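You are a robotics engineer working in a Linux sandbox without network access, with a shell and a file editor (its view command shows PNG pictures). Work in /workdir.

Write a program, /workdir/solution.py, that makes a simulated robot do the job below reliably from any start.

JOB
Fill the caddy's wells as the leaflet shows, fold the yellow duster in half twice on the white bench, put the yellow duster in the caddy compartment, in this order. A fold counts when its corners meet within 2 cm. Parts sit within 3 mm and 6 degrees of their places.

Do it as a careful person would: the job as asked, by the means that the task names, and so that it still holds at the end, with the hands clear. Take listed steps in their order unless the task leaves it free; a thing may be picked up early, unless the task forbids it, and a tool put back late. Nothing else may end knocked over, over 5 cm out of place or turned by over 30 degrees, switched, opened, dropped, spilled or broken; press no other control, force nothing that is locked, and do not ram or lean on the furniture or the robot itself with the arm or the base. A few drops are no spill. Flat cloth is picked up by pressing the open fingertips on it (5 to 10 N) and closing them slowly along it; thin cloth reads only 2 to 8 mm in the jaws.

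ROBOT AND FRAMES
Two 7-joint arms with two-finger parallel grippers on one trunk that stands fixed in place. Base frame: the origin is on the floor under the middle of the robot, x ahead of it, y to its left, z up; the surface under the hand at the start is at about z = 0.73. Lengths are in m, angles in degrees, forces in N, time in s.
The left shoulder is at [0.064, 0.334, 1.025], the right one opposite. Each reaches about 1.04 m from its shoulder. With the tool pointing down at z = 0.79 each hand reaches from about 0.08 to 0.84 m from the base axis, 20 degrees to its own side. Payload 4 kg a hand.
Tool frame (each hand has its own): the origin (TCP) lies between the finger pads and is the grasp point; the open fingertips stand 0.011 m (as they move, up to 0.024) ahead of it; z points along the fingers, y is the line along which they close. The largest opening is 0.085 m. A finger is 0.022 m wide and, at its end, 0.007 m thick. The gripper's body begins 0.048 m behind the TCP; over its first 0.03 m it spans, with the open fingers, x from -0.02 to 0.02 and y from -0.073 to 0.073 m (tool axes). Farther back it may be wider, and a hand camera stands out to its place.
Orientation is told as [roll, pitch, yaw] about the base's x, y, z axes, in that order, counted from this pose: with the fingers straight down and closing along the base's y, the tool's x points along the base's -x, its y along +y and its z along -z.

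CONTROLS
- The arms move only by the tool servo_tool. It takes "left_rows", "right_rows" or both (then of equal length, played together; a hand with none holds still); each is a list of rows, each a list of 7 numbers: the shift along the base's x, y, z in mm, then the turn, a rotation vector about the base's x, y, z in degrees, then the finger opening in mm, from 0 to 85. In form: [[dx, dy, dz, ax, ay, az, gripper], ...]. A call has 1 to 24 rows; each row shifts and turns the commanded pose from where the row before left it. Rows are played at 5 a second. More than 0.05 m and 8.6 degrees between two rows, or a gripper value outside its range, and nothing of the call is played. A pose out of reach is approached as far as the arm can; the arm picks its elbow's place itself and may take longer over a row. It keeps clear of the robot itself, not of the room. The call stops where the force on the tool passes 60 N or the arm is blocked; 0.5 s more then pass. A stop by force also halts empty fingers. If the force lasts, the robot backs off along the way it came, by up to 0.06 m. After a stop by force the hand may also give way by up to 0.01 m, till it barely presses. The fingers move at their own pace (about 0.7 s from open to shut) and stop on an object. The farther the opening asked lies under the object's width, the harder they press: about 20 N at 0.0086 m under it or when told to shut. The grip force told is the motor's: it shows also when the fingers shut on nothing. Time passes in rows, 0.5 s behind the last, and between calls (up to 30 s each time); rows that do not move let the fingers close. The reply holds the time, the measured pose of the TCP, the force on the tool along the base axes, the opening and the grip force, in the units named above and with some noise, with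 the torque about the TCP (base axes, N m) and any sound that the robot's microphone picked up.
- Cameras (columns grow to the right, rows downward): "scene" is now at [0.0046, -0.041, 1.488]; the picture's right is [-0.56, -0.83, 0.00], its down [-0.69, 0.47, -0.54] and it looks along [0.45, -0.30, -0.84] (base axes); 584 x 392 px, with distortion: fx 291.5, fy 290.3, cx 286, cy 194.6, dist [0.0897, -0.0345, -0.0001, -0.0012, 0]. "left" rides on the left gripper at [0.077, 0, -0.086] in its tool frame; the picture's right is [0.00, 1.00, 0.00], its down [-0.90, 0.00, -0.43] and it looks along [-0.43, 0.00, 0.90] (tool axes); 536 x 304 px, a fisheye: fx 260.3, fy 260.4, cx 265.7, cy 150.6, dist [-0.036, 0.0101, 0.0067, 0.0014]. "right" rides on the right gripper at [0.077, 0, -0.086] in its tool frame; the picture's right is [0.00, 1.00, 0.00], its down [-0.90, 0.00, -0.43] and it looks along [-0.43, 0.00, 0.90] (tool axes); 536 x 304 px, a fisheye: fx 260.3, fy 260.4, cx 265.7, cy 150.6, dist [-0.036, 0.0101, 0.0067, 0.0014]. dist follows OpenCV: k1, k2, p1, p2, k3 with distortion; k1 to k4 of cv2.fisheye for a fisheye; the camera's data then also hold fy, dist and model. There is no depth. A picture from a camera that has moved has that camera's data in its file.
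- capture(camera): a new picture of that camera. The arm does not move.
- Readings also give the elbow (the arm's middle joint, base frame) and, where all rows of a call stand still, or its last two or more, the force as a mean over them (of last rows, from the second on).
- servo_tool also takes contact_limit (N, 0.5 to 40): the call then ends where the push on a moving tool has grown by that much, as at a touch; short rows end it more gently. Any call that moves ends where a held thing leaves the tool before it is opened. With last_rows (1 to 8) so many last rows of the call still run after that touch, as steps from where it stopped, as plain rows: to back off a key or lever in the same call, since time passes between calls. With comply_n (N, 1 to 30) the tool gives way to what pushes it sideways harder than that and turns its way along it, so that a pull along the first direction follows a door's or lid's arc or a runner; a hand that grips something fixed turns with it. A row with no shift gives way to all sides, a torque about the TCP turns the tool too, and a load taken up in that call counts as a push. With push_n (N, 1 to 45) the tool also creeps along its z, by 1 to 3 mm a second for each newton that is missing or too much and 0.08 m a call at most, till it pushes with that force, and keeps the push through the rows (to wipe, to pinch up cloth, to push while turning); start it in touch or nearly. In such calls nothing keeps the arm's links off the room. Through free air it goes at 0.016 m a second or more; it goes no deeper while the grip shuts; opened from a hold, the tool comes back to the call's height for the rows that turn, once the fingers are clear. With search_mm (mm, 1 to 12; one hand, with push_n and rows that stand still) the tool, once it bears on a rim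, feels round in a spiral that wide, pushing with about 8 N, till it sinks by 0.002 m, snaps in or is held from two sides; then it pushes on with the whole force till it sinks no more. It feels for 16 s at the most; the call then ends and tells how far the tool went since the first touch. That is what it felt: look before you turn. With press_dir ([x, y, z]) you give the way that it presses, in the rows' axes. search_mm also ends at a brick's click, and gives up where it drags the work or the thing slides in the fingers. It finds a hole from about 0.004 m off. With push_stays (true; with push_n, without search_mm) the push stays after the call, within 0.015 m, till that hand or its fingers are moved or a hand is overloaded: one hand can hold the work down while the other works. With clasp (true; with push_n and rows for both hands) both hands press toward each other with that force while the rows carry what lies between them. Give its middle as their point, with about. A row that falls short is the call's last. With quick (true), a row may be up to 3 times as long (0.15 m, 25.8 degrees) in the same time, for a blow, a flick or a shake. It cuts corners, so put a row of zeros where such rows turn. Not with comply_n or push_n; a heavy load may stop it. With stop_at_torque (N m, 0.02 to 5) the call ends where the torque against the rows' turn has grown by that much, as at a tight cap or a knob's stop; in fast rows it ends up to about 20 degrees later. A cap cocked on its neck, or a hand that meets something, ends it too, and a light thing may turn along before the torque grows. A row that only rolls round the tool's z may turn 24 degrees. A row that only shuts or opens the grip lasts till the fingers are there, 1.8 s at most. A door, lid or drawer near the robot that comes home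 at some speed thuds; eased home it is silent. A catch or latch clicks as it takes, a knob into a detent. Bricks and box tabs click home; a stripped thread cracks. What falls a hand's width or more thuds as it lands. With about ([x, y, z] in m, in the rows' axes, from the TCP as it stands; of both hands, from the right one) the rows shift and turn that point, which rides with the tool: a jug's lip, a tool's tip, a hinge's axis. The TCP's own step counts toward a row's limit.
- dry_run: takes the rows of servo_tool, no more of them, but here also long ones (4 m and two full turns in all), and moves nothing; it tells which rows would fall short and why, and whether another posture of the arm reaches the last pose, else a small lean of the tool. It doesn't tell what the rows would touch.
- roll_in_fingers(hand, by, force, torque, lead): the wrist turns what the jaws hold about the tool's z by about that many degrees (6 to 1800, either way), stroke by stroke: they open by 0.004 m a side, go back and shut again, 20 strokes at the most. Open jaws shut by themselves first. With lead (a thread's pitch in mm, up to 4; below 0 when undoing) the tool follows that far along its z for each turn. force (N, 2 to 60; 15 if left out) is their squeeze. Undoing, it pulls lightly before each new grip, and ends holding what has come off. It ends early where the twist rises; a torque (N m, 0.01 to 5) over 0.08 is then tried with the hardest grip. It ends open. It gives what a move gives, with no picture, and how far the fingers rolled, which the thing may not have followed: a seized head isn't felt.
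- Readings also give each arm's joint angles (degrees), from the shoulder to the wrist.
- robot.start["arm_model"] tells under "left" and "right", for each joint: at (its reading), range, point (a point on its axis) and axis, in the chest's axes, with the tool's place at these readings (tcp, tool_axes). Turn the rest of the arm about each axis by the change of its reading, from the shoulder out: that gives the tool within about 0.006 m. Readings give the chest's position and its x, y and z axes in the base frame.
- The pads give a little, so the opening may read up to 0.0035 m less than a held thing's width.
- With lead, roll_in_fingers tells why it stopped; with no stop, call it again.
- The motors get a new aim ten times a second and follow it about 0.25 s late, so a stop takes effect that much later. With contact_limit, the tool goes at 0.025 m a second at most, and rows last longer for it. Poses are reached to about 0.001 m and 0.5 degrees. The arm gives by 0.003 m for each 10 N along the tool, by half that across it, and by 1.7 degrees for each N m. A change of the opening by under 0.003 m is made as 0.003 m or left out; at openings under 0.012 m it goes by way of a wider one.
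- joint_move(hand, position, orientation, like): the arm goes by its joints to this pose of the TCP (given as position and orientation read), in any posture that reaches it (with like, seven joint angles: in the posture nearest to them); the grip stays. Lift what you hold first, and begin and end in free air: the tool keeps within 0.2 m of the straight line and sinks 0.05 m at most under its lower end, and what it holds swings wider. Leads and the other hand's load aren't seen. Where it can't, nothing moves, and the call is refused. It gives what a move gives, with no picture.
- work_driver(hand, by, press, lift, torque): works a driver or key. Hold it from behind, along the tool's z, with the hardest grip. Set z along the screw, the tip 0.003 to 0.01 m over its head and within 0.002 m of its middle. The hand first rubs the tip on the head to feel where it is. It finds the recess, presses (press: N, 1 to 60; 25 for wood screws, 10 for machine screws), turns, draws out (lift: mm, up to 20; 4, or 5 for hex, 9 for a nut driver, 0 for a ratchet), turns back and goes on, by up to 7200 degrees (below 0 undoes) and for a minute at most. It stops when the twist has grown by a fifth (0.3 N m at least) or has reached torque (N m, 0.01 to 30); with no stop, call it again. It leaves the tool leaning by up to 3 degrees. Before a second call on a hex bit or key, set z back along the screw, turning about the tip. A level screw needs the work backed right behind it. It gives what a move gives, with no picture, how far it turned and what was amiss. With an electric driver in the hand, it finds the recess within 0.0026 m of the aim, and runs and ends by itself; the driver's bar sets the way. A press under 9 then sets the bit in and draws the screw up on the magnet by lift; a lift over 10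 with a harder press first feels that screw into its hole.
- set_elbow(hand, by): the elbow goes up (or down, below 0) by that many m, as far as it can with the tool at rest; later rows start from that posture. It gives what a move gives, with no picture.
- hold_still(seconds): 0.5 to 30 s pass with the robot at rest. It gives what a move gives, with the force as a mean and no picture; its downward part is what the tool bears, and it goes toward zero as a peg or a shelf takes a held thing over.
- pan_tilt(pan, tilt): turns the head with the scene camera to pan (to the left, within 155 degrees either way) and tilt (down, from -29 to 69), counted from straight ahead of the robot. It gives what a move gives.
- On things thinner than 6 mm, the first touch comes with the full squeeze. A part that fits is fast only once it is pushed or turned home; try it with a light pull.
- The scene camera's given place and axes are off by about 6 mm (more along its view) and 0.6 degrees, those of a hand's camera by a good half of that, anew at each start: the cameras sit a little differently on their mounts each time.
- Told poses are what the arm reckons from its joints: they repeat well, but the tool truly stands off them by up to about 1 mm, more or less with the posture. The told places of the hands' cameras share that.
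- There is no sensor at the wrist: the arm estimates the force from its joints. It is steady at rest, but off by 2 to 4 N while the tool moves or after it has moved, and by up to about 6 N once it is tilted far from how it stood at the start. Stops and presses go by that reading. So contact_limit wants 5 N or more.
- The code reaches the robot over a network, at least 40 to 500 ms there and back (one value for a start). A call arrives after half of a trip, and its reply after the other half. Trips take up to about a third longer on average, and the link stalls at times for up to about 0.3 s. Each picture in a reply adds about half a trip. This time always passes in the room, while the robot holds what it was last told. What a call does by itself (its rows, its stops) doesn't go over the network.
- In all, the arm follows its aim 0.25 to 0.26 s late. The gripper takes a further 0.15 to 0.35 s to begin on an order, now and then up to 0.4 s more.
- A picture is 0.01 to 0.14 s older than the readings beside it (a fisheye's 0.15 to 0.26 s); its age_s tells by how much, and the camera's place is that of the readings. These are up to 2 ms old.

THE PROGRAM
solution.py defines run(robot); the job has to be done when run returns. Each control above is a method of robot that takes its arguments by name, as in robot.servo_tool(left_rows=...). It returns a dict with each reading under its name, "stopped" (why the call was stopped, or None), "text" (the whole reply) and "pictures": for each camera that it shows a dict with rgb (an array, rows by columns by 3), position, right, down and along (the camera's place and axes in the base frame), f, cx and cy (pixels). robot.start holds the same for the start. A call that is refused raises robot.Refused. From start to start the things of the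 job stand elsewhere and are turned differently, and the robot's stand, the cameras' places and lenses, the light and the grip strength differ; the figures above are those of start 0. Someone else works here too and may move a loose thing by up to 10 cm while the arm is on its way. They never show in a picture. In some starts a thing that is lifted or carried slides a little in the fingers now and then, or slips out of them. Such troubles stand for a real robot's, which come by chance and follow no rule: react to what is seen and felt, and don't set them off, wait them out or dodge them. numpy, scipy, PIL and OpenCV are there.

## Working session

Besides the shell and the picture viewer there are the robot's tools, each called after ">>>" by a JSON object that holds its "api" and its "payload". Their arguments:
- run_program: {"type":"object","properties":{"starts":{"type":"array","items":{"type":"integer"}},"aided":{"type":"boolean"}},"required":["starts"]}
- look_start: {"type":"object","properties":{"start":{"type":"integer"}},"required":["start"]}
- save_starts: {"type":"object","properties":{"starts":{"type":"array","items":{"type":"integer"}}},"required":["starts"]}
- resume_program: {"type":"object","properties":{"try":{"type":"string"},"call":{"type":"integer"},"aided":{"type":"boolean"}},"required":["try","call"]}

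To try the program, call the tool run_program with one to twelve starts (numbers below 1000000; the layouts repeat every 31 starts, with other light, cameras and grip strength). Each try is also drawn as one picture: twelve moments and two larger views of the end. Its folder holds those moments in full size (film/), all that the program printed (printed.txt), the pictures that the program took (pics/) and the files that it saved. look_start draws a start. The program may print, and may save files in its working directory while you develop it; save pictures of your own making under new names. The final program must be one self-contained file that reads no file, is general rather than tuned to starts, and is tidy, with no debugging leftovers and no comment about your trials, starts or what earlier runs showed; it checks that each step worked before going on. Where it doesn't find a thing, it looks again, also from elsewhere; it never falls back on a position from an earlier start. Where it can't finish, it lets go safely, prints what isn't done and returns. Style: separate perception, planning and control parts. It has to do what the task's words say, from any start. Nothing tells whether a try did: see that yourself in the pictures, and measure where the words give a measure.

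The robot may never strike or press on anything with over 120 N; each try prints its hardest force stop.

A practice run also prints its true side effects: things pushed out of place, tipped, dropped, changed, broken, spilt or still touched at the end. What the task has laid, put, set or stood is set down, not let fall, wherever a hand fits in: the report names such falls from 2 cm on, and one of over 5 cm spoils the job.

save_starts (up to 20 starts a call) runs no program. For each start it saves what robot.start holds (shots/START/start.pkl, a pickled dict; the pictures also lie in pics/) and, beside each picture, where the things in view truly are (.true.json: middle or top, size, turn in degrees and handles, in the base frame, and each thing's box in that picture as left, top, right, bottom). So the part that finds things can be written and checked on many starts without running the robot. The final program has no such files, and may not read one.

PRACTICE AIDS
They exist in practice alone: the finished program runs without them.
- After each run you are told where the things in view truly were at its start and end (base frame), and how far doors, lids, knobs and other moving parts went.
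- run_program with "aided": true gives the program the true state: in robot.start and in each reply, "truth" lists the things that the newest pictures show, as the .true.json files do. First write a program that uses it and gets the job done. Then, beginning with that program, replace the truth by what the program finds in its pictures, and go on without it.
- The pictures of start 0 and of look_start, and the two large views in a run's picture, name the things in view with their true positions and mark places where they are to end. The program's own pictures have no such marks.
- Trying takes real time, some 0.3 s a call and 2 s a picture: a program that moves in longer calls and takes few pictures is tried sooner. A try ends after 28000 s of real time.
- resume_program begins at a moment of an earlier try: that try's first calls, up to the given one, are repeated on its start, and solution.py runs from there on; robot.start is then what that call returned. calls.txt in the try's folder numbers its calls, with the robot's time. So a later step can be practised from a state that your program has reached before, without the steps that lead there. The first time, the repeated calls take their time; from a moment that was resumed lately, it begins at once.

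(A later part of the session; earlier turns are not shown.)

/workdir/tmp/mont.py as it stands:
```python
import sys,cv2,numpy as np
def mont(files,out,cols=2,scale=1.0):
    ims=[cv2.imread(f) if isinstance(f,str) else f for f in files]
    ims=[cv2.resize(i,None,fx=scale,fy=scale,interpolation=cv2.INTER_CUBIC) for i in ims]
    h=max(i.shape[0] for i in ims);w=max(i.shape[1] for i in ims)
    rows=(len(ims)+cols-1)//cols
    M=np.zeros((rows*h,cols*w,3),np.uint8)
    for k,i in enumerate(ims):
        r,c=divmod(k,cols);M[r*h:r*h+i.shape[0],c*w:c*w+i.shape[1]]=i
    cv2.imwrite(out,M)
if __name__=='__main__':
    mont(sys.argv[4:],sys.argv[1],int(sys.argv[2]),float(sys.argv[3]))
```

```bash
cd /workdir && ls runs | tail -20 && cat exp/b2.py && cat exp/e5.py
```

```text
007_start101
007_start132
007_start163
007_start39
007_start70
007_start8
008_start101
008_start132
008_start163
008_start194
008_start225
008_start256
008_start287
008_start39
008_start70
008_start8
009_start101
009_start39
009_start70
009_start8
import os, time, numpy as np, cv2, pickle
from scipy.spatial.transform import Rotation as Rot
R0=np.diag([-1.,1.,-1.]); Z=np.array([0,0,1.])
START=int(os.getcwd().split('start')[-1].split('_')[0])
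LOG=open('log.txt','w')
def log(*a):
    with np.printoptions(precision=3,suppress=True,linewidth=200): print(*a,file=LOG,flush=True)
def rot(rpy): return Rot.from_euler('xyz',rpy,degrees=True).as_matrix()@R0
def rv(v): return Rot.from_rotvec(v).as_matrix()
def unit(v): v=np.array(v,float); return v/np.linalg.norm(v)
def wrap(a): return (a+np.pi)%(2*np.pi)-np.pi
def frame(cam,tilt=0):
    """cam: horizontal direction of the camera side; tilt>0 leans the wrist away from the camera side"""
    x=unit([cam[0],cam[1],0]); z=-Z; y=np.cross(z,x); t=np.radians(tilt)
    return np.column_stack([x*np.cos(t)-z*np.sin(t),y,z*np.cos(t)+x*np.sin(t)])
def split(R):
    ax=np.cross(-Z,R[:,2]); n=np.linalg.norm(ax); v=ax/n*np.arctan2(n,-R[2,2]) if n>1e-9 else ax
    x=rv(-v)@R[:,0]; return v,np.arctan2(x[1],x[0])
def join(v,psi): return rv(v)@frame([np.cos(psi),np.sin(psi)])
SH={'left':np.array([0.06,0.33,1.025]),'right':np.array([0.06,-0.33,1.025])}
def azim(n,p,R): w=p-0.31*R[:,2]-SH[n]; return np.arctan2(w[1],w[0])
def reach(n,p,R): return np.linalg.norm(p-0.31*R[:,2]-SH[n])
def tip(w): return 0.011+np.sqrt(0.0575**2-(0.037-(0.0854-w)/2)**2)-0.044
def truth(o): return {t['name']:t for t in o.get('truth',[])}
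class Two:
    def __init__(s,robot):
        s.r=robot; s.p={};s.R={};s.cp={};s.cR={};s.g={}; s.upd(robot.start); s.sync()
        for n in SH:
            w=s.o[n+'_gripper_width']; s.g[n]=0 if w<0.012 else min(85,w*1000)
    def upd(s,o):
        s.o=o
        for n in SH: s.p[n]=np.array(o[n+'_position']); s.R[n]=rot(o[n+'_orientation'])
    def sync(s,ns=SH):
        for n in ns: s.cp[n]=s.p[n].copy(); s.cR[n]=s.R[n].copy()
    def say(s,t,ns=SH):
        for n in ns: log(t,n,'t',s.o['time'],'p',s.p[n],'err',(s.p[n]-s.cp[n])*1000,'w',s.o[n+'_gripper_width'],'gf',s.o[n+'_gripper_force'],'f',s.o[n+'_ft_force'],'q',np.round(s.o[n+'_joint angles']).astype(int))
    def send(s,rows,**kw):
        k=len(next(iter(rows.values())))
        for i in range(0,k,24):
            o=s.r.servo_tool(**{n+'_rows':[[float(x) for x in r] for r in R[i:i+24]] for n,R in rows.items()},**kw); s.upd(o)
            if o['stopped'] or 'push_n' in kw: s.sync(rows)
            if o['stopped']: log('stopped',o['stopped'][:150]); break
            for n in rows:
                if i+24>=k and np.linalg.norm(s.p[n]-s.cp[n])>0.012: log('SHORT',n,s.p[n]-s.cp[n]); s.sync([n])
            ex=[l for l in o['text'].split('\n') if not l.startswith(('left','right','time','chest','head','stops'))]
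            if ex: log('  text',ex)
        return o
    def path(s,poses,**kw):
        rows={}
        for n,P in poses.items():
            p,R=s.cp[n],s.cR[n]; rows[n]=[]
            for q,Q in P:
                rows[n].append([*((q-p)*1000),*Rot.from_matrix(Q@R.T).as_rotvec(degrees=True),s.g[n]]); p,R=q,Q
            s.cp[n],s.cR[n]=p,R
        return s.send(rows,**kw)
    def go(s,goals,step=0.04,g=None,**kw):
        D={};k=1
        for n,(q,Q) in goals.items():
            if g is not None: s.g[n]=g
            p,R=s.cp[n],s.cR[n]; q=np.array(q,float); Q=R if Q is None else Q
            v0,a0=split(R); v1,a1=split(Q)
            t0=wrap(a0-azim(n,p,R)); q7=np.radians(s.o[n+'_joint angles'][6])*(-1 if n=='left' else 1)
            t0=q7+wrap(t0-q7); t1=wrap(a1-azim(n,q,Q))
            da=t1-t0+wrap(azim(n,q,Q)-azim(n,p,R))
            if np.abs(R-Q).max()<0.3 and abs(da)>3: da=wrap(da)
            D[n]=(p,q,v0,v1,a0,da)
            k=max(k,int(np.ceil(max(np.linalg.norm(q-p)/step,np.degrees(np.hypot(np.linalg.norm(v1-v0),da))/7.5))))
        return s.path({n:[(p+(q-p)*t,join(v0+(v1-v0)*t,a0+da*t)) for t in np.arange(1,k+1)/k] for n,(p,q,v0,v1,a0,da) in D.items()},**kw)
    def by(s,d,ns=SH,**kw): return s.go({n:(s.cp[n]+d,None) for n in ns},**kw)
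    def grip(s,g,k=1,ns=SH,**kw):
        rows={n:[[0,0,0,0,0,0,x] for x in np.linspace(s.g[n],g,k+1)[1:]] for n in ns}
        for n in ns: s.g[n]=g
        return s.send(rows,**kw)
    def cloth(s,tag='',cam='scene'):
        o=s.r.capture(camera=cam); d=truth(o).get('yellow duster')
        if not d: log(tag,'not seen'); return
        c=np.array(d['own_corners']); D=np.linalg.norm(c[:,None]-c[None],axis=2)*1000
        log(tag,c.tolist(),d['top_z'],d['lies_open'],'d01 d23 d03 d12 d02 d13',np.round([D[0,1],D[2,3],D[0,3],D[1,2],D[0,2],D[1,3]])); return c
    def pinch(s,pts,Rs,w,force=7,k=5,z=0.731):
        goal={}
        for n in pts:
            R=Rs[n]; low=np.array([0.011*np.sign(-R[2,0]) if abs(R[2,0])>0.03 else 0,0,tip(w/1000)])
            goal[n]=np.array([pts[n][0],pts[n][1],z])-R@low
        s.go({n:(goal[n]+Z*0.07,Rs[n]) for n in pts},g=w)
        s.go({n:(goal[n]+Z*0.003,Rs[n]) for n in pts},step=0.02); s.say('over',pts)
        s.grip(w,6,pts,push_n=force,press_dir=[0,0,-1]); s.say('pressed',pts)
        s.grip(0,k,pts,push_n=force,press_dir=[0,0,-1]); s.say('closed',pts)
        s.grip(0,3,pts); s.say('closed2',pts)
    def hang(s,height,head,end,turn,run,drop=0.0,name='',lean=0,spread=0):
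        p0={n:s.cp[n].copy() for n in SH}; R0_={n:s.cR[n].copy() for n in SH}
        k0={n:p0[n]+R0_[n][:,2]*0.02 for n in SH}; m=(k0['left']+k0['right'])/2
        def at(xy,z,a,ln=0,sp=spread):
            T=rv(Z*a); out={}
            for n in SH:
                k=np.array([xy[0],xy[1],m[2]+z])+T@(k0[n]-m+unit(k0[n]-m)*sp); R=rv(np.cross(Z,head)*np.radians(ln))@T@R0_[n]
                d=SH[n]-k; d[2]=0; ax=np.cross(Z,unit(d))
                for e in np.arange(0,50,0.5):
                    Q=rv(ax*np.radians(e))@R
                    if reach(n,k-Q[:,2]*0.02,Q)<0.715: break
                out[n]=(k-Q[:,2]*0.02,Q)
            return out
        def play(L):
            s.path({n:[l[n] for l in L] for n in SH})
        play([at(m,height*t,0,0,spread*t) for t in np.linspace(0,1,12)[1:]]); s.say('up'); s.cloth(name+'up','left')
        a=np.array(end)-np.array(head)*run
        k=int(max(np.linalg.norm(a[:2]-m[:2])/0.012,abs(np.degrees(turn))/4,1))+1
        play([at(m[:2]+(a[:2]-m[:2])*t,height,turn*t) for t in np.linspace(0,1,k+1)[1:]]); s.say('carried')
        play([at(a+np.array(head)*run*t,height+(drop-height)*t,turn,lean*t) for t in np.linspace(0,1,21)[1:]]); s.say('down');s.cloth(name+'down','left')
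def run(robot):
    T=Two(robot); tr=truth(robot.start); b=tr['white bench']; a=np.radians(b['yaw']+90)
    c=np.array(tr['yellow duster']['own_corners'])
    i=START//31
    w,F,tl=[(44,7,0),(44,4,0),(44,7,20),(44,12,0)][i%4]; ins=0.012
    log('variant',w,F,tl)
    pl,pr=(c[0]+c[3])/2,(c[1]+c[2])/2; e=unit(pr-pl); u=np.cross(Z,e)
    n='left'; R=frame(e,tl); p=pl+e*ins
    T.go({'left':(np.r_[p[:2],0.9],R),'right':(p+e*0.17+Z*0.07,frame(e,-35) @ np.diag([-1,-1,1]) if 0 else frame(-e,40))},g=85); T.say('pre')
    low=np.array([0.011*np.sign(-R[2,0]) if abs(R[2,0])>0.03 else 0,0,tip(w/1000)])
    q=np.array([p[0],p[1],0.731])-R@low
    T.go({n:(q+Z*0.03,R)},g=w); T.go({n:(q+Z*0.003,R)},step=0.01)
    T.grip(w,6,[n],push_n=F,press_dir=[0,0,-1]); T.say('pressed',[n]); T.cloth('pressed','left'); robot.capture(camera='right')
    for g in (38,32,26,20,13,0):
        T.grip(g,1,[n],push_n=F,press_dir=[0,0,-1]); T.say('c%d'%g,[n]); T.cloth('c%d'%g,'left'); robot.capture(camera='right')
    robot.hold_still(seconds=3); T.cloth('wait','left')
    T.by(Z*0.03,[n],step=0.005);T.say('up',[n]); T.cloth('up','left'); robot.capture(camera='right')
```

```bash
cd /workdir && for s in 8 39 70 101; do echo == $s; cat runs/009_start$s/log.txt | cut -c1-260; done; ls runs/009_start8 runs/009_start8/pics | head -60
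```

```text
== 8
variant 44 7 0
SHORT left [-0.03   0.041  0.031]
SHORT right [-0.043 -0.003  0.036]
pre left t 3.8 p [ 0.57  -0.013  0.931] err [0. 0. 0.] w 0.0852 gf 0.1 f [0.5, 0.7, 2.4] q [ 22  50 -29  55  22  79  22]
pre right t 3.8 p [ 0.676 -0.178  0.837] err [0. 0. 0.] w 0.0852 gf 0.0 f [1.4, 1.3, -1.7] q [  2  84 -39   3  13 114 133]
pressed left t 8.7 p [ 0.601 -0.054  0.754] err [0. 0. 0.] w 0.0444 gf 0.3 f [-0.2, 0.5, 7.3] q [ 27  67 -22  51  22  65   0]
pressed [[0.501, -0.131, 0.731], [0.674, -0.31, 0.731], [0.857, -0.137, 0.731], [0.684, 0.041, 0.731]] 0.731 1.0 d01 d23 d03 d12 d02 d13 [249. 248. 251. 252. 356. 351.]
c38 left t 9.9 p [ 0.601 -0.055  0.755] err [0. 0. 0.] w 0.038 gf 1.0 f [0.8, 0.3, 7.2] q [ 27  67 -22  51  22  65   0]
c38 [[0.503, -0.128, 0.731], [0.674, -0.31, 0.731], [0.857, -0.136, 0.731], [0.681, 0.04, 0.731]] 0.732 1.0 d01 d23 d03 d12 d02 d13 [250. 249. 245. 253. 354. 350.]
c32 left t 11.8 p [ 0.601 -0.055  0.755] err [0. 0. 0.] w 0.032 gf 0.2 f [1.0, 0.1, 6.6] q [ 27  67 -22  51  22  65   0]
c32 [[0.505, -0.124, 0.731], [0.673, -0.309, 0.731], [0.857, -0.136, 0.731], [0.678, 0.038, 0.731]] 0.741 1.0 d01 d23 d03 d12 d02 d13 [250. 250. 237. 253. 352. 347.]
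c26 left t 13.7 p [ 0.602 -0.056  0.756] err [0. 0. 0.] w 0.026 gf 0.0 f [0.7, -0.3, 8.0] q [ 27  67 -22  50  22  66   0]
c26 [[0.506, -0.122, 0.731], [0.672, -0.308, 0.731], [0.856, -0.135, 0.731], [0.674, 0.036, 0.731]] 0.743 1.0 d01 d23 d03 d12 d02 d13 [249. 250. 231. 253. 350. 344.]
c20 left t 19.6 p [ 0.601 -0.055  0.756] err [0. 0. 0.] w 0.0204 gf 0.0 f [-0.8, -1.7, 6.1] q [ 27  67 -22  51  22  65   0]
c20 [[0.507, -0.119, 0.731], [0.671, -0.307, 0.731], [0.854, -0.134, 0.731], [0.671, 0.034, 0.731]] 0.744 1.0 d01 d23 d03 d12 d02 d13 [249. 248. 224. 252. 347. 341.]
c13 left t 20.9 p [ 0.601 -0.055  0.756] err [0. 0. 0.] w 0.0128 gf 0.4 f [-0.7, -1.7, 6.4] q [ 28  67 -22  51  22  65   0]
c13 [[0.509, -0.114, 0.731], [0.67, -0.305, 0.731], [0.853, -0.133, 0.731], [0.667, 0.033, 0.731]] 0.745 0.99 d01 d23 d03 d12 d02 d13 [250. 249. 216. 251. 345. 338.]
c0 left t 27.0 p [ 0.602 -0.054  0.756] err [0. 0. 0.] w 0.0044 gf 3.9 f [0.0, -0.2, 7.2] q [ 28  67 -22  51  22  65   0]
c0 [[0.51, -0.112, 0.731], [0.669, -0.305, 0.731], [0.852, -0.132, 0.731], [0.663, 0.03, 0.731]] 0.745 0.98 d01 d23 d03 d12 d02 d13 [250. 249. 209. 252. 343. 335.]
wait [[0.51, -0.112, 0.731], [0.669, -0.305, 0.731], [0.852, -0.132, 0.731], [0.663, 0.03, 0.731]] 0.745 0.98 d01 d23 d03 d12 d02 d13 [250. 249. 209. 252. 343. 335.]
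up left t 32.9 p [ 0.6   -0.053  0.781] err [-1.9  1.  -5.2] w 0.002 gf 27.9 f [1.4, -0.3, -1.7] q [ 27  65 -22  50  22  68   0]
up [[0.507, -0.11, 0.731], [0.667, -0.302, 0.731], [0.846, -0.126, 0.731], [0.651, 0.028, 0.731]] 0.769 0.95 d01 d23 d03 d12 d02 d13 [250. 248. 199. 251. 339. 330.]
== 39
variant 44 4 0
SHORT left [-0.013  0.056  0.013]
SHORT right [-0.043 -0.007  0.041]
pre left t 3.8 p [0.588 0.002 0.913] err [0. 0. 0.] w 0.0851 gf 0.1 f [1.5, -1.0, 0.5] q [ 25  50 -17  55  13  76  29]
pre right t 3.8 p [ 0.676 -0.182  0.842] err [0. 0. 0.] w 0.0851 gf 0.1 f [-0.4, 0.9, 1.7] q [  1  83 -48   5  21 113 132]
pressed left t 8.2 p [ 0.602 -0.053  0.753] err [0. 0. 0.] w 0.0446 gf 0.1 f [1.3, -0.6, 3.9] q [ 32  66 -10  50  10  64   6]
pressed [[0.501, -0.131, 0.731], [0.674, -0.31, 0.731], [0.857, -0.137, 0.731], [0.684, 0.041, 0.731]] 0.731 1.0 d01 d23 d03 d12 d02 d13 [249. 248. 251. 252. 356. 351.]
c38 left t 11.0 p [ 0.602 -0.054  0.754] err [0. 0. 0.] w 0.0376 gf 0.6 f [-0.2, -0.6, 3.9] q [ 32  65 -10  51  10  64   6]
c38 [[0.503, -0.128, 0.731], [0.674, -0.31, 0.731], [0.857, -0.136, 0.731], [0.679, 0.039, 0.731]] 0.738 1.0 d01 d23 d03 d12 d02 d13 [250. 250. 243. 253. 354. 349.]
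c32 left t 12.3 p [ 0.602 -0.054  0.754] err [0. 0. 0.] w 0.032 gf 1.0 f [1.4, -0.9, 4.1] q [ 32  66 -10  51  10  64   6]
c32 [[0.504, -0.125, 0.731], [0.673, -0.309, 0.731], [0.856, -0.135, 0.731], [0.677, 0.038, 0.731]] 0.741 1.0 d01 d23 d03 d12 d02 d13 [250. 249. 238. 253. 352. 347.]
c26 left t 13.6 p [ 0.602 -0.054  0.755] err [0. 0. 0.] w 0.0261 gf 0.4 f [2.2, 0.0, 4.4] q [ 32  65 -10  51  10  64   6]
c26 [[0.505, -0.122, 0.731], [0.672, -0.308, 0.731], [0.855, -0.135, 0.731], [0.674, 0.036, 0.731]] 0.743 1.0 d01 d23 d03 d12 d02 d13 [250. 249. 231. 252. 350. 344.]
c20 left t 14.9 p [ 0.602 -0.054  0.755] err [0. 0. 0.] w 0.0191 gf 0.8 f [2.2, -1.5, 3.9] q [ 31  66 -10  51  10  64   6]
c20 [[0.508, -0.117, 0.731], [0.671, -0.306, 0.731], [0.854, -0.134, 0.731], [0.671, 0.035, 0.731]] 0.744 1.0 d01 d23 d03 d12 d02 d13 [250. 249. 223. 251. 346. 341.]
c13 left t 20.6 p [ 0.602 -0.054  0.755] err [0. 0. 0.] w 0.0132 gf 0.3 f [-0.3, 1.1, 4.1] q [ 32  66 -10  51  10  64   6]
c13 [[0.509, -0.114, 0.731], [0.67, -0.305, 0.731], [0.853, -0.132, 0.731], [0.667, 0.034, 0.731]] 0.745 0.99 d01 d23 d03 d12 d02 d13 [250. 249. 216. 252. 344. 339.]
c0 left t 22.2 p [ 0.602 -0.054  0.755] err [0. 0. 0.] w 0.002 gf 36.8 f [0.7, -1.0, 4.5] q [ 32  66 -10  51  10  64   6]
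c0 [[0.509, -0.113, 0.731], [0.669, -0.304, 0.731], [0.851, -0.131, 0.731], [0.661, 0.031, 0.731]] 0.745 0.98 d01 d23 d03 d12 d02 d13 [249. 250. 209. 251. 342. 335.]
wait [[0.509, -0.113, 0.731], [0.669, -0.304, 0.731], [0.851, -0.131, 0.731], [0.661, 0.031, 0.731]] 0.745 0.98 d01 d23 d03 d12 d02 d13 [249. 250. 209. 251. 342. 335.]
up left t 27.9 p [ 0.601 -0.053  0.783] err [-1.   0.3 -2.5] w 0.002 gf 36.7 f [1.3, -0.4, -1.0] q [ 32  64 -10  50  10  67   6]
up [[0.508, -0.107, 0.731], [0.666, -0.301, 0.731], [0.846, -0.126, 0.731], [0.651, 0.028, 0.731]] 0.772 0.94 d01 d23 d03 d12 d02 d13 [250. 248. 197. 251. 339. 329.]
== 70
variant 44 7 20
SHORT left [-0.008  0.057  0.013]
SHORT right [-0.044 -0.008  0.052]
pre left t 4.1 p [0.593 0.003 0.913] err [0. 0. 0.] w 0.0851 gf 0.1 f [0.4, 0.6, -1.6] q [24 39 -9 80  2 46 36]
pre right t 4.1 p [ 0.675 -0.183  0.853] err [0. 0. 0.] w 0.0851 gf 0.1 f [-0.3, -0.2, 0.6] q [  1  82 -38   5  12 113 133]
pressed left t 9.6 p [ 0.604 -0.056  0.755] err [0. 0. 0.] w 0.0448 gf 1.1 f [-0.7, 2.1, 7.2] q [31 55 -3 81 -4 25 17]
pressed [[0.501, -0.13, 0.731], [0.674, -0.31, 0.731], [0.857, -0.137, 0.731], [0.684, 0.041, 0.731]] 0.731 1.0 d01 d23 d03 d12 d02 d13 [250. 248. 250. 252. 356. 351.]
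c38 left t 12.1 p [ 0.606 -0.056  0.756] err [0. 0. 0.] w 0.0352 gf 1.6 f [1.5, 2.1, 8.0] q [32 54 -3 81 -4 25 16]
c38 [[0.505, -0.124, 0.731], [0.673, -0.309, 0.731], [0.858, -0.137, 0.731], [0.682, 0.039, 0.731]] 0.74 1.0 d01 d23 d03 d12 d02 d13 [250. 249. 241. 253. 353. 348.]
c32 left t 14.1 p [ 0.606 -0.056  0.756] err [0. 0. 0.] w 0.0308 gf 1.4 f [2.4, 2.1, 6.8] q [32 54 -3 81 -4 24 16]
c32 [[0.506, -0.122, 0.731], [0.672, -0.308, 0.731], [0.857, -0.137, 0.731], [0.68, 0.038, 0.731]] 0.742 1.0 d01 d23 d03 d12 d02 d13 [249. 249. 236. 252. 351. 346.]
c26 left t 16.0 p [ 0.606 -0.056  0.757] err [0. 0. 0.] w 0.0232 gf 0.9 f [3.2, 0.7, 6.6] q [31 54 -3 81 -4 25 17]
c26 [[0.508, -0.118, 0.731], [0.672, -0.307, 0.731], [0.857, -0.136, 0.731], [0.677, 0.036, 0.731]] 0.744 1.0 d01 d23 d03 d12 d02 d13 [250. 249. 229. 252. 349. 343.]
c20 left t 18.0 p [ 0.606 -0.056  0.757] err [0. 0. 0.] w 0.0184 gf 1.5 f [3.0, 0.6, 6.9] q [31 54 -3 81 -4 24 17]
c20 [[0.51, -0.116, 0.731], [0.671, -0.306, 0.731], [0.856, -0.135, 0.731], [0.675, 0.035, 0.731]] 0.745 1.0 d01 d23 d03 d12 d02 d13 [249. 248. 224. 252. 347. 341.]
c13 left t 20.8 p [ 0.605 -0.057  0.757] err [0. 0. 0.] w 0.0127 gf 0.0 f [0.4, -0.6, 7.9] q [32 54 -3 81 -4 25 16]
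c13 [[0.51, -0.115, 0.731], [0.671, -0.306, 0.731], [0.854, -0.134, 0.731], [0.669, 0.032, 0.731]] 0.745 0.99 d01 d23 d03 d12 d02 d13 [250. 249. 217. 251. 345. 338.]
c0 left t 22.9 p [ 0.606 -0.055  0.757] err [0. 0. 0.] w 0.0021 gf 40.9 f [2.3, 0.8, 7.3] q [31 54 -3 81 -4 24 17]
c0 [[0.51, -0.113, 0.731], [0.67, -0.305, 0.731], [0.852, -0.132, 0.731], [0.662, 0.029, 0.731]] 0.745 0.97 d01 d23 d03 d12 d02 d13 [250. 249. 208. 251. 343. 334.]
wait [[0.51, -0.113, 0.731], [0.67, -0.305, 0.731], [0.852, -0.132, 0.731], [0.662, 0.029, 0.731]] 0.745 0.97 d01 d23 d03 d12 d02 d13 [250. 249. 208. 251. 343. 334.]
up left t 29.9 p [ 0.602 -0.055  0.78 ] err [-3.5  0.8 -7.2] w 0.0021 gf 41.3 f [-0.7, -1.0, -3.0] q [32 52 -3 81 -4 28 16]
up [[0.507, -0.11, 0.731], [0.666, -0.302, 0.731], [0.846, -0.128, 0.731], [0.653, 0.029, 0.731]] 0.767 0.96 d01 d23 d03 d12 d02 d13 [249. 249. 202. 250. 339. 331.]
== 101
variant 44 12 0
SHORT left [-0.021  0.053  0.019]
SHORT right [-0.043  0.008  0.041]
pre left t 3.9 p [ 0.58  -0.001  0.919] err [0. 0. 0.] w 0.0853 gf 0.0 f [2.4, -0.8, -0.8] q [32 48  0 56  0 76 36]
pre right t 3.9 p [ 0.677 -0.168  0.842] err [0. 0. 0.] w 0.0853 gf 0.1 f [0.1, 1.7, 1.3] q [  3  82 -32   4   6 112 133]
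pressed left t 8.9 p [ 0.603 -0.054  0.754] err [0. 0. 0.] w 0.0445 gf 1.7 f [1.7, 3.3, 12.2] q [37 65  4 52 -5 63 13]
pressed [[0.501, -0.131, 0.731], [0.674, -0.31, 0.731], [0.857, -0.137, 0.731], [0.684, 0.041, 0.731]] 0.731 1.0 d01 d23 d03 d12 d02 d13 [249. 248. 251. 252. 356. 351.]
c38 left t 11.6 p [ 0.604 -0.054  0.755] err [0. 0. 0.] w 0.0351 gf 2.2 f [3.9, 2.0, 12.0] q [37 65  4 52 -5 63 13]
c38 [[0.504, -0.125, 0.731], [0.673, -0.309, 0.731], [0.857, -0.137, 0.731], [0.681, 0.039, 0.731]] 0.739 1.0 d01 d23 d03 d12 d02 d13 [250. 249. 241. 252. 353. 348.]
c32 left t 13.6 p [ 0.604 -0.055  0.755] err [0. 0. 0.] w 0.0307 gf 2.6 f [3.5, 0.8, 13.1] q [37 65  4 52 -5 63 13]
c32 [[0.505, -0.124, 0.731], [0.673, -0.309, 0.731], [0.857, -0.136, 0.731], [0.678, 0.037, 0.731]] 0.741 1.0 d01 d23 d03 d12 d02 d13 [250. 249. 236. 253. 352. 346.]
c26 left t 15.8 p [ 0.603 -0.056  0.756] err [0. 0. 0.] w 0.0237 gf 1.8 f [2.8, 0.3, 12.1] q [37 65  5 52 -5 63 13]
c26 [[0.507, -0.121, 0.731], [0.672, -0.308, 0.731], [0.856, -0.135, 0.731], [0.674, 0.035, 0.731]] 0.744 1.0 d01 d23 d03 d12 d02 d13 [249. 249. 229. 253. 349. 343.]
c20 left t 17.9 p [ 0.603 -0.056  0.756] err [0. 0. 0.] w 0.0179 gf 1.8 f [2.8, 0.7, 12.3] q [37 65  5 52 -5 63 13]
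c20 [[0.508, -0.118, 0.731], [0.671, -0.307, 0.731], [0.855, -0.134, 0.731], [0.671, 0.033, 0.731]] 0.744 0.99 d01 d23 d03 d12 d02 d13 [250. 248. 222. 253. 347. 340.]
c13 left t 20.1 p [ 0.603 -0.056  0.756] err [0. 0. 0.] w 0.0104 gf 2.0 f [2.8, 0.1, 12.2] q [37 65  5 52 -5 63 13]
c13 [[0.51, -0.114, 0.731], [0.67, -0.306, 0.731], [0.853, -0.133, 0.731], [0.666, 0.031, 0.731]] 0.745 0.98 d01 d23 d03 d12 d02 d13 [250. 249. 213. 252. 344. 337.]
c0 left t 26.7 p [ 0.604 -0.056  0.756] err [0. 0. 0.] w 0.0023 gf 3.6 f [2.0, 0.0, 12.3] q [37 65  4 52 -5 63 13]
c0 [[0.51, -0.114, 0.731], [0.67, -0.306, 0.731], [0.852, -0.132, 0.731], [0.662, 0.029, 0.731]] 0.745 0.98 d01 d23 d03 d12 d02 d13 [250. 249. 209. 252. 342. 335.]
wait [[0.51, -0.114, 0.731], [0.67, -0.306, 0.731], [0.852, -0.132, 0.731], [0.662, 0.029, 0.731]] 0.745 0.98 d01 d23 d03 d12 d02 d13 [250. 249. 209. 252. 342. 335.]
up left t 33.9 p [ 0.601 -0.053  0.776] err [ -3.    2.3 -10.1] w 0.0023 gf 4.5 f [1.6, -0.4, -0.1] q [37 63  5 52 -4 65 13]
up [[0.506, -0.11, 0.731], [0.666, -0.302, 0.731], [0.847, -0.129, 0.731], [0.655, 0.03, 0.731]] 0.765 0.97 d01 d23 d03 d12 d02 d13 [250. 249. 204. 250. 342. 332.]
runs/009_start8:
calls.txt
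film
film.png
log.txt
pics
printed.txt
solution.py

runs/009_start8/pics:
000_left.json
000_left.png
000_right.json
000_right.png
000_scene.json
000_scene.png
006_left.json
006_left.png
007_right.json
007_right.png
009_left.json
009_left.png
010_right.json
010_right.png
013_left.json
013_left.png
014_right.json
014_right.png
016_left.json
016_left.png
017_right.json
017_right.png
020_left.json
020_left.png
021_right.json
021_right.png
023_left.json
023_left.png
024_right.json
024_right.png
027_left.json
027_left.png
028_right.json
028_right.png
030_left.json
030_left.png
033_left.json
033_left.png
034_right.json
034_right.png
```

```bash
cd /workdir && P=runs/009_start39/pics; ls $P/*.png | tr '\n' ' '; python3 tmp/mont.py tmp/m.png 3 1.0 $(ls $P/*_right.png | tail -n +2 | sed -n '1p;3p;5p;6p;7p;8p') $(ls $P/*_left.png | sed -n '2p;8p;10p')
```

```text
runs/009_start39/pics/000_left.png runs/009_start39/pics/000_right.png runs/009_start39/pics/000_scene.png runs/009_start39/pics/006_left.png runs/009_start39/pics/007_right.png runs/009_start39/pics/010_left.png runs/009_start39/pics/011_right.png runs/009_start39/pics/013_left.png runs/009_start39/pics/014_right.png runs/009_start39/pics/016_left.png runs/009_start39/pics/017_right.png runs/009_start39/pics/019_left.png runs/009_start39/pics/020_right.png runs/009_start39/pics/023_left.png runs/009_start39/pics/024_right.png runs/009_start39/pics/026_left.png runs/009_start39/pics/027_right.png runs/009_start39/pics/030_left.png runs/009_start39/pics/032_left.png runs/009_start39/pics/033_right.png 
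```

View /workdir/tmp/m.png

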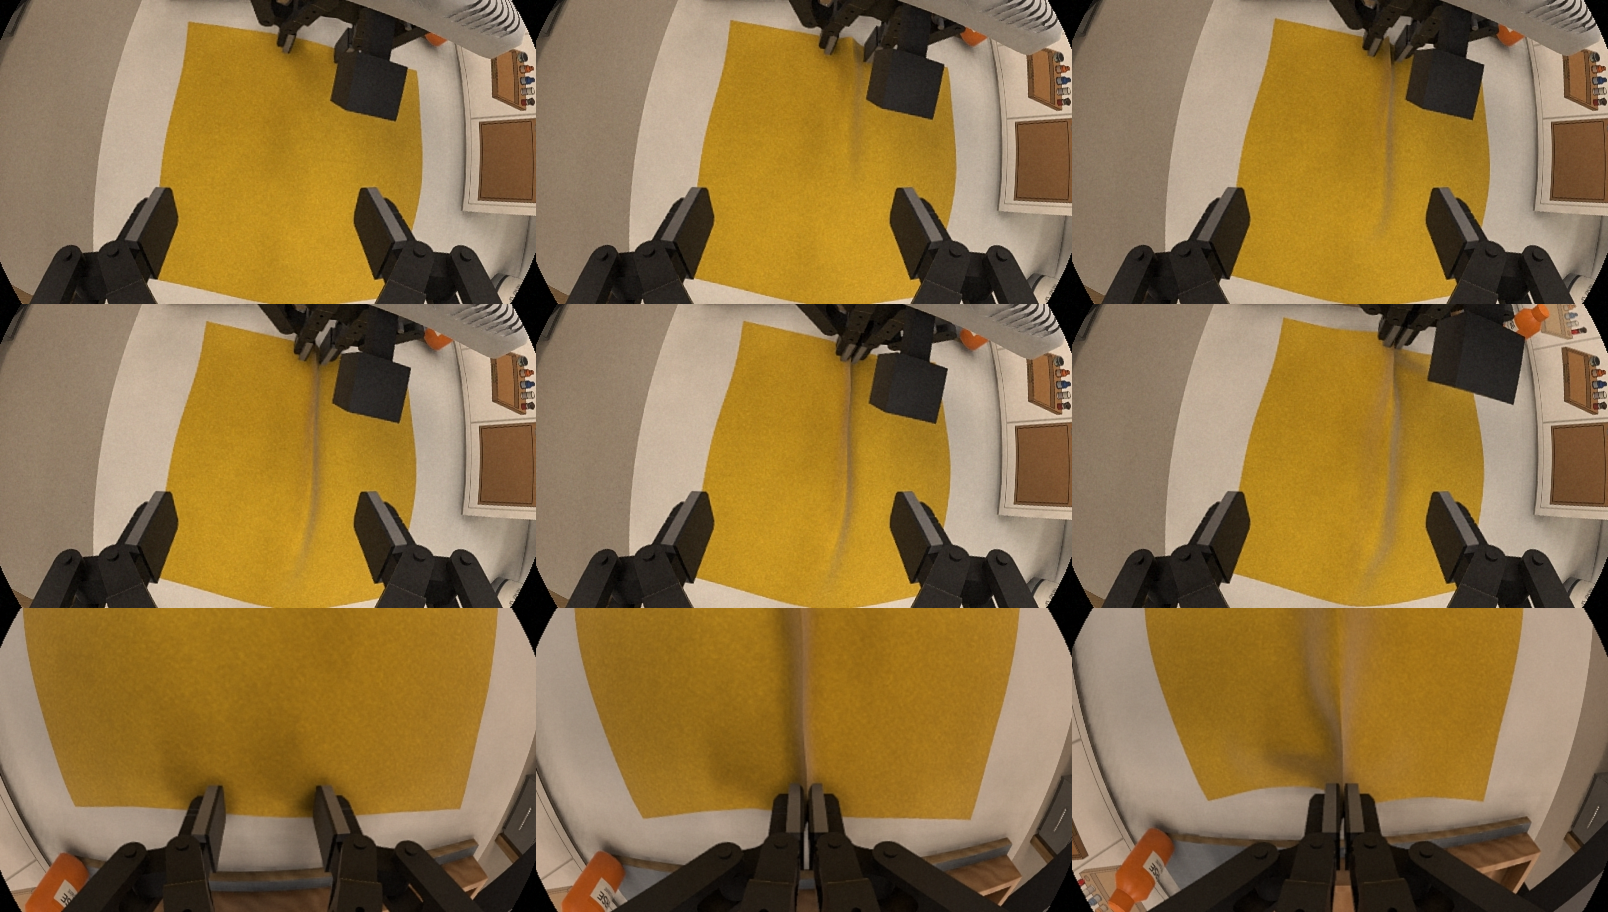

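```bash
cd /workdir && cat exp/e4.py; cat tmp/cl.py; python3 tmp/cl.py 008; grep -h "closed2\| up " runs/008_start{8,39,70,101,132}/log.txt | cut -c1-120 | awk '{print $1,$2,$4,$(NF-7),$(NF-6),$(NF-5),$(NF-4),$(NF-3),$(NF-2)}' | head -0; pip list 2>/dev/null | head -40
```

```text
def run(robot):
    T=Two(robot); tr=truth(robot.start); b=tr['white bench']; a=np.radians(b['yaw']+90)
    fw=np.array([np.cos(a),np.sin(a),0]); lf=np.cross(Z,fw); B=lambda x,y:np.array(b['top'])+fw*x+lf*y
    c=np.array(tr['yellow duster']['own_corners'])
    i=START//31
    w,k,F=[(44,12,7),(44,20,5),(50,12,5),(50,20,9)][i%4]; ins=0.010
    w2=[44,50,60][i%3]; w3,off=[(44,0.012),(44,0.03),(60,0.02)][(i//4)%3]
    log('variant',w,k,F,w2,w3,off)
    pl,pr=(c[0]+c[3])/2,(c[1]+c[2])/2; e=unit(pr-pl)
    Rs={'left':frame(e,15),'right':frame(e,10)}
    pts={'left':pl+e*ins,'right':pr-e*ins}
    T.go({n:(np.r_[pts[n][:2],0.93],Rs[n]) for n in SH})
    T.pinch(pts,Rs,w,F,k); T.cloth('pinched1','left')
    turn=wrap(np.arctan2(-fw[1],-fw[0])-np.arctan2(e[1],e[0]))
    T.hang(0.12,lf,B(-0.13,-0.05),turn,0.15,0.006,lean=15,spread=0.002,name='1')
    T.grip(25,3); T.by(Z*0.1,step=0.02); c=T.cloth('fold1')
    hem=c.mean(0); u=unit((c[0]+c[3])-(c[1]+c[2])); e=np.cross(u,Z)
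    pts={'left':hem-e*(0.119-0.014),'right':hem+e*-0.014}
    Rs={'left':frame(e,25),'right':frame(e,-10)}
    T.go({n:(np.r_[(pts[n]+e*(0.03 if n=='right' else -0.03))[:2],0.87],Rs[n]) for n in SH}); T.say('pre2'); robot.capture(camera='left')
    T.pinch(pts,Rs,w2,F,k,z=0.735); T.cloth('pinched2','left')
    end=B(-0.2,-0.11)
    T.hang(0.12,-u,end,0,0.15,0.008,lean=10,spread=0.002,name='2')
    T.grip(25,3); T.by(Z*0.1,step=0.02); c=T.cloth('fold2'); robot.capture(camera='left')
    hem=c.mean(0)
    pts={'left':hem-e*(0.119-0.014)-u*(0.115-off),'right':hem-e*0.014-u*(0.115-off)}
    T.pinch(pts,Rs,w3,F,k,z=0.742); T.cloth('pinched3','left')
    cp=np.array(tr['caddy compartment']['top'])
    T.hang(0.15,-u,cp-u*0.05,0,0.12,0.022,lean=0,spread=0.001,name='3')
    T.grip(25,3); T.by(Z*0.1,step=0.02); c=T.cloth('fold3'); robot.capture(camera='left')
import sys,re,glob,numpy as np
for d in sorted(glob.glob(f'runs/{sys.argv[1]}_start*'),key=lambda x:int(x.split('start')[-1])):
    L=open(d+'/log.txt').read().split('\n'); out=d.split('start')[-1]+' '+' '.join(l for l in L if l.startswith('variant'))[8:]
    for l in L:
        m=re.match(r'(pinched\d|\ddown|fold\d) (\[\[.*\]\]) (\S+) (\S+)',l)
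        if m:
            c=np.array(eval(m.group(2))); D=np.linalg.norm(c[:,None]-c[None],axis=2)*1000; t=m.group(1)
            if t in('pinched1','1down','fold1','pinched2'): v=[D[0,3],D[1,2]]
            else: v=[D[0,3],D[1,2],D[0,1],D[2,3],D.max()]
            if t!='1down': out+=f" |{t.replace('pinched','p').replace('fold','F')} "+' '.join(f'{x:.0f}' for x in v)+f' z{float(m.group(3))*1000-730:.0f}'
    print(out,[l[:60] for l in L if l.startswith(('SHORT','stopped','  text'))])
8 44 12 7 44 44 0.012 |p1 210 218 z16 |F1 9 2 z15 |p2 11 7 z19 |2down 11 23 18 22 29 z31 |F2 9 22 20 25 30 z28 |p3 9 24 27 21 30 z32 |3down 16 25 30 27 39 z50 |F3 14 25 31 33 44 z50 []
39 44 20 5 50 44 0.012 |p1 212 218 z16 |F1 4 7 z16 |p2 13 11 z23 |2down 16 55 7 42 58 z31 |F2 16 58 8 46 62 z32 |p3 19 57 6 40 58 z33 |3down 21 50 8 33 54 z54 |F3 20 50 8 34 54 z41 ['stopped stopped in row 19 (right hand): the held thing left ', 'stopped stopped in row 19 (right hand): the held thing left ']
70 50 12 5 60 44 0.012 |p1 189 220 z16 |F1 11 7 z15 |p2 11 8 z22 |2down 92 67 61 26 92 z34 |F2 96 69 68 27 96 z37 |p3 91 76 50 21 95 z36 |3down 73 154 109 22 154 z57 |F3 74 161 113 23 161 z58 []
101 50 20 9 44 44 0.012 |p1 191 205 z19 |F1 37 32 z21 |p2 40 31 z26 |2down 39 37 12 10 49 z36 |F2 39 37 12 10 49 z28 |p3 52 36 16 15 52 z33 |3down 53 24 12 24 53 z51 |F3 46 25 10 15 46 z50 []
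132 44 12 7 50 44 0.03 |p1 213 218 z16 |F1 8 1 z15 |p2 18 1 z23 |2down 15 16 9 6 21 z26 |F2 15 16 9 6 20 z15 |p3 16 13 6 4 16 z24 |3down 120 28 130 67 136 z58 |F3 110 28 125 65 132 z55 []
163 44 20 5 60 44 0.03 |p1 210 218 z16 |F1 7 3 z15 |p2 25 7 z34 |2down 41 18 43 25 61 z40 |F2 41 21 43 28 64 z40 |p3 70 27 34 29 70 z53 |3down 56 11 37 12 56 z74 |F3 53 13 38 9 53 z56 []
194 50 12 5 44 44 0.03 |p1 214 208 z21 |F1 26 27 z14 |p2 27 17 z36 |2down 85 104 54 4 104 z33 |F2 89 102 59 3 105 z39 |p3 89 114 58 2 115 z36 |3down 80 120 105 86 156 z57 |F3 81 110 102 89 154 z63 []
225 50 20 9 50 44 0.03 |p1 198 219 z19 |F1 7 6 z16 |p2 14 4 z43 |2down 23 23 6 26 29 z34 |F2 23 23 5 25 28 z28 |p3 17 21 4 21 24 z28 |3down 18 58 39 36 58 z45 |F3 17 57 40 35 57 z47 ['stopped stopped in row 4 (left hand): the held thing left th']
256 44 12 7 60 60 0.02 |p1 209 216 z17 |F1 9 3 z15 |p2 19 1 z28 |2down 16 10 31 11 31 z34 |F2 15 11 30 12 30 z26 |p3 39 9 29 24 39 z32 |3down 16 8 19 3 19 z49 |F3 14 10 22 10 25 z42 []
287 44 20 5 44 60 0.02 |p1 207 216 z15 |F1 33 18 z17 |p2 55 8 z30 |2down 168 89 79 13 168 z33 |F2 169 90 79 12 169 z35 |p3 174 89 80 12 174 z38 |3down 180 117 59 11 180 z53 |F3 181 120 59 14 181 z47 ['stopped stopped in row 18 (left hand): the held thing left t', 'stopped stopped in row 19 (right hand): the held thing left ']
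```

```bash
cd /workdir && for s in 8 39 70 101 132 163 194 225 256 287; do echo -n "$s: "; grep -E "^(closed2|up) " runs/008_start$s/log.txt | sed -E 's/^(\w+) (\w)\w+ t .* w ([0-9.]+) gf ([0-9.]+) .*/\1\2 \3 \4/' | awk '{printf "%s %.1f/%d  ", substr($1,1,1) substr($1,length($1),1), $2*1000, $3}'; echo; done
```

```text
8: cl 2.0/27  cr 2.0/28  ul 2.0/28  ur 2.0/27  cl 2.0/27  cr 3.2/27  ul 2.0/28  ur 3.2/28  cl 4.0/9  cr 7.6/12  ul 3.6/8  ur 2.4/27  
39: cl 2.0/36  cr 1.7/36  ul 2.0/36  ur 1.7/36  cl 2.3/37  cr 3.3/36  ul 2.3/36  ur 3.3/36  cl 2.3/36  cr 3.3/4  ul 2.3/36  ur 3.3/4  
70: cl 2.5/18  cr 1.5/29  ul 2.1/17  ur 1.5/29  cl 4.0/9  cr 9.7/40  ul 2.1/40  ur 9.7/40  cl 0.0/33  cr 3.2/8  ul 0.0/32  ur 3.2/8  
101: cl 2.1/34  cr 3.6/21  ul 2.1/35  ur 1.6/15  cl 2.3/34  cr 3.1/9  ul 2.3/34  ur 3.1/8  cl 2.9/20  cr 2.9/13  ul 2.3/34  ur 2.9/12  
132: cl 2.2/30  cr 2.2/30  ul 2.2/30  ur 2.2/30  cl 8.3/24  cr 4.7/4  ul 3.2/7  ur 2.9/30  cl 4.0/31  cr 9.7/30  ul 4.0/30  ur 8.6/29  
163: cl 2.1/38  cr 2.1/37  ul 2.1/37  ur 1.6/37  cl 2.3/38  cr 4.4/5  ul 2.3/37  ur 2.3/37  cl 5.3/32  cr 3.2/37  ul 3.2/25  ur 2.8/38  
194: cl 7.0/11  cr 1.9/29  ul 1.5/28  ur 1.5/28  cl 4.1/10  cr 10.0/28  ul 1.9/4  ur 10.0/27  cl 1.5/29  cr 1.9/12  ul 1.5/28  ur 1.9/11  
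225: cl 5.2/19  cr 2.1/15  ul 2.1/10  ur 2.1/15  cl 2.3/4  cr 2.9/28  ul 2.3/4  ur 2.9/28  cl 2.3/28  cr 8.3/13  ul 2.1/28  ur 6.0/7  
256: cl 2.1/26  cr 2.1/28  ul 2.1/26  ur 2.1/28  cl 6.8/8  cr 2.9/41  ul 2.9/40  ur 2.9/40  cl 8.4/14  cr 6.1/8  ul 6.8/8  ur 5.1/5  
287: cl 1.7/27  cr 1.7/28  ul 1.4/29  ur 1.7/29  cl 1.7/28  cr 1.7/28  ul 1.7/28  ur 1.7/29  cl 0.0/23  cr 2.0/29  ul 0.0/23  ur 2.0/29  
```

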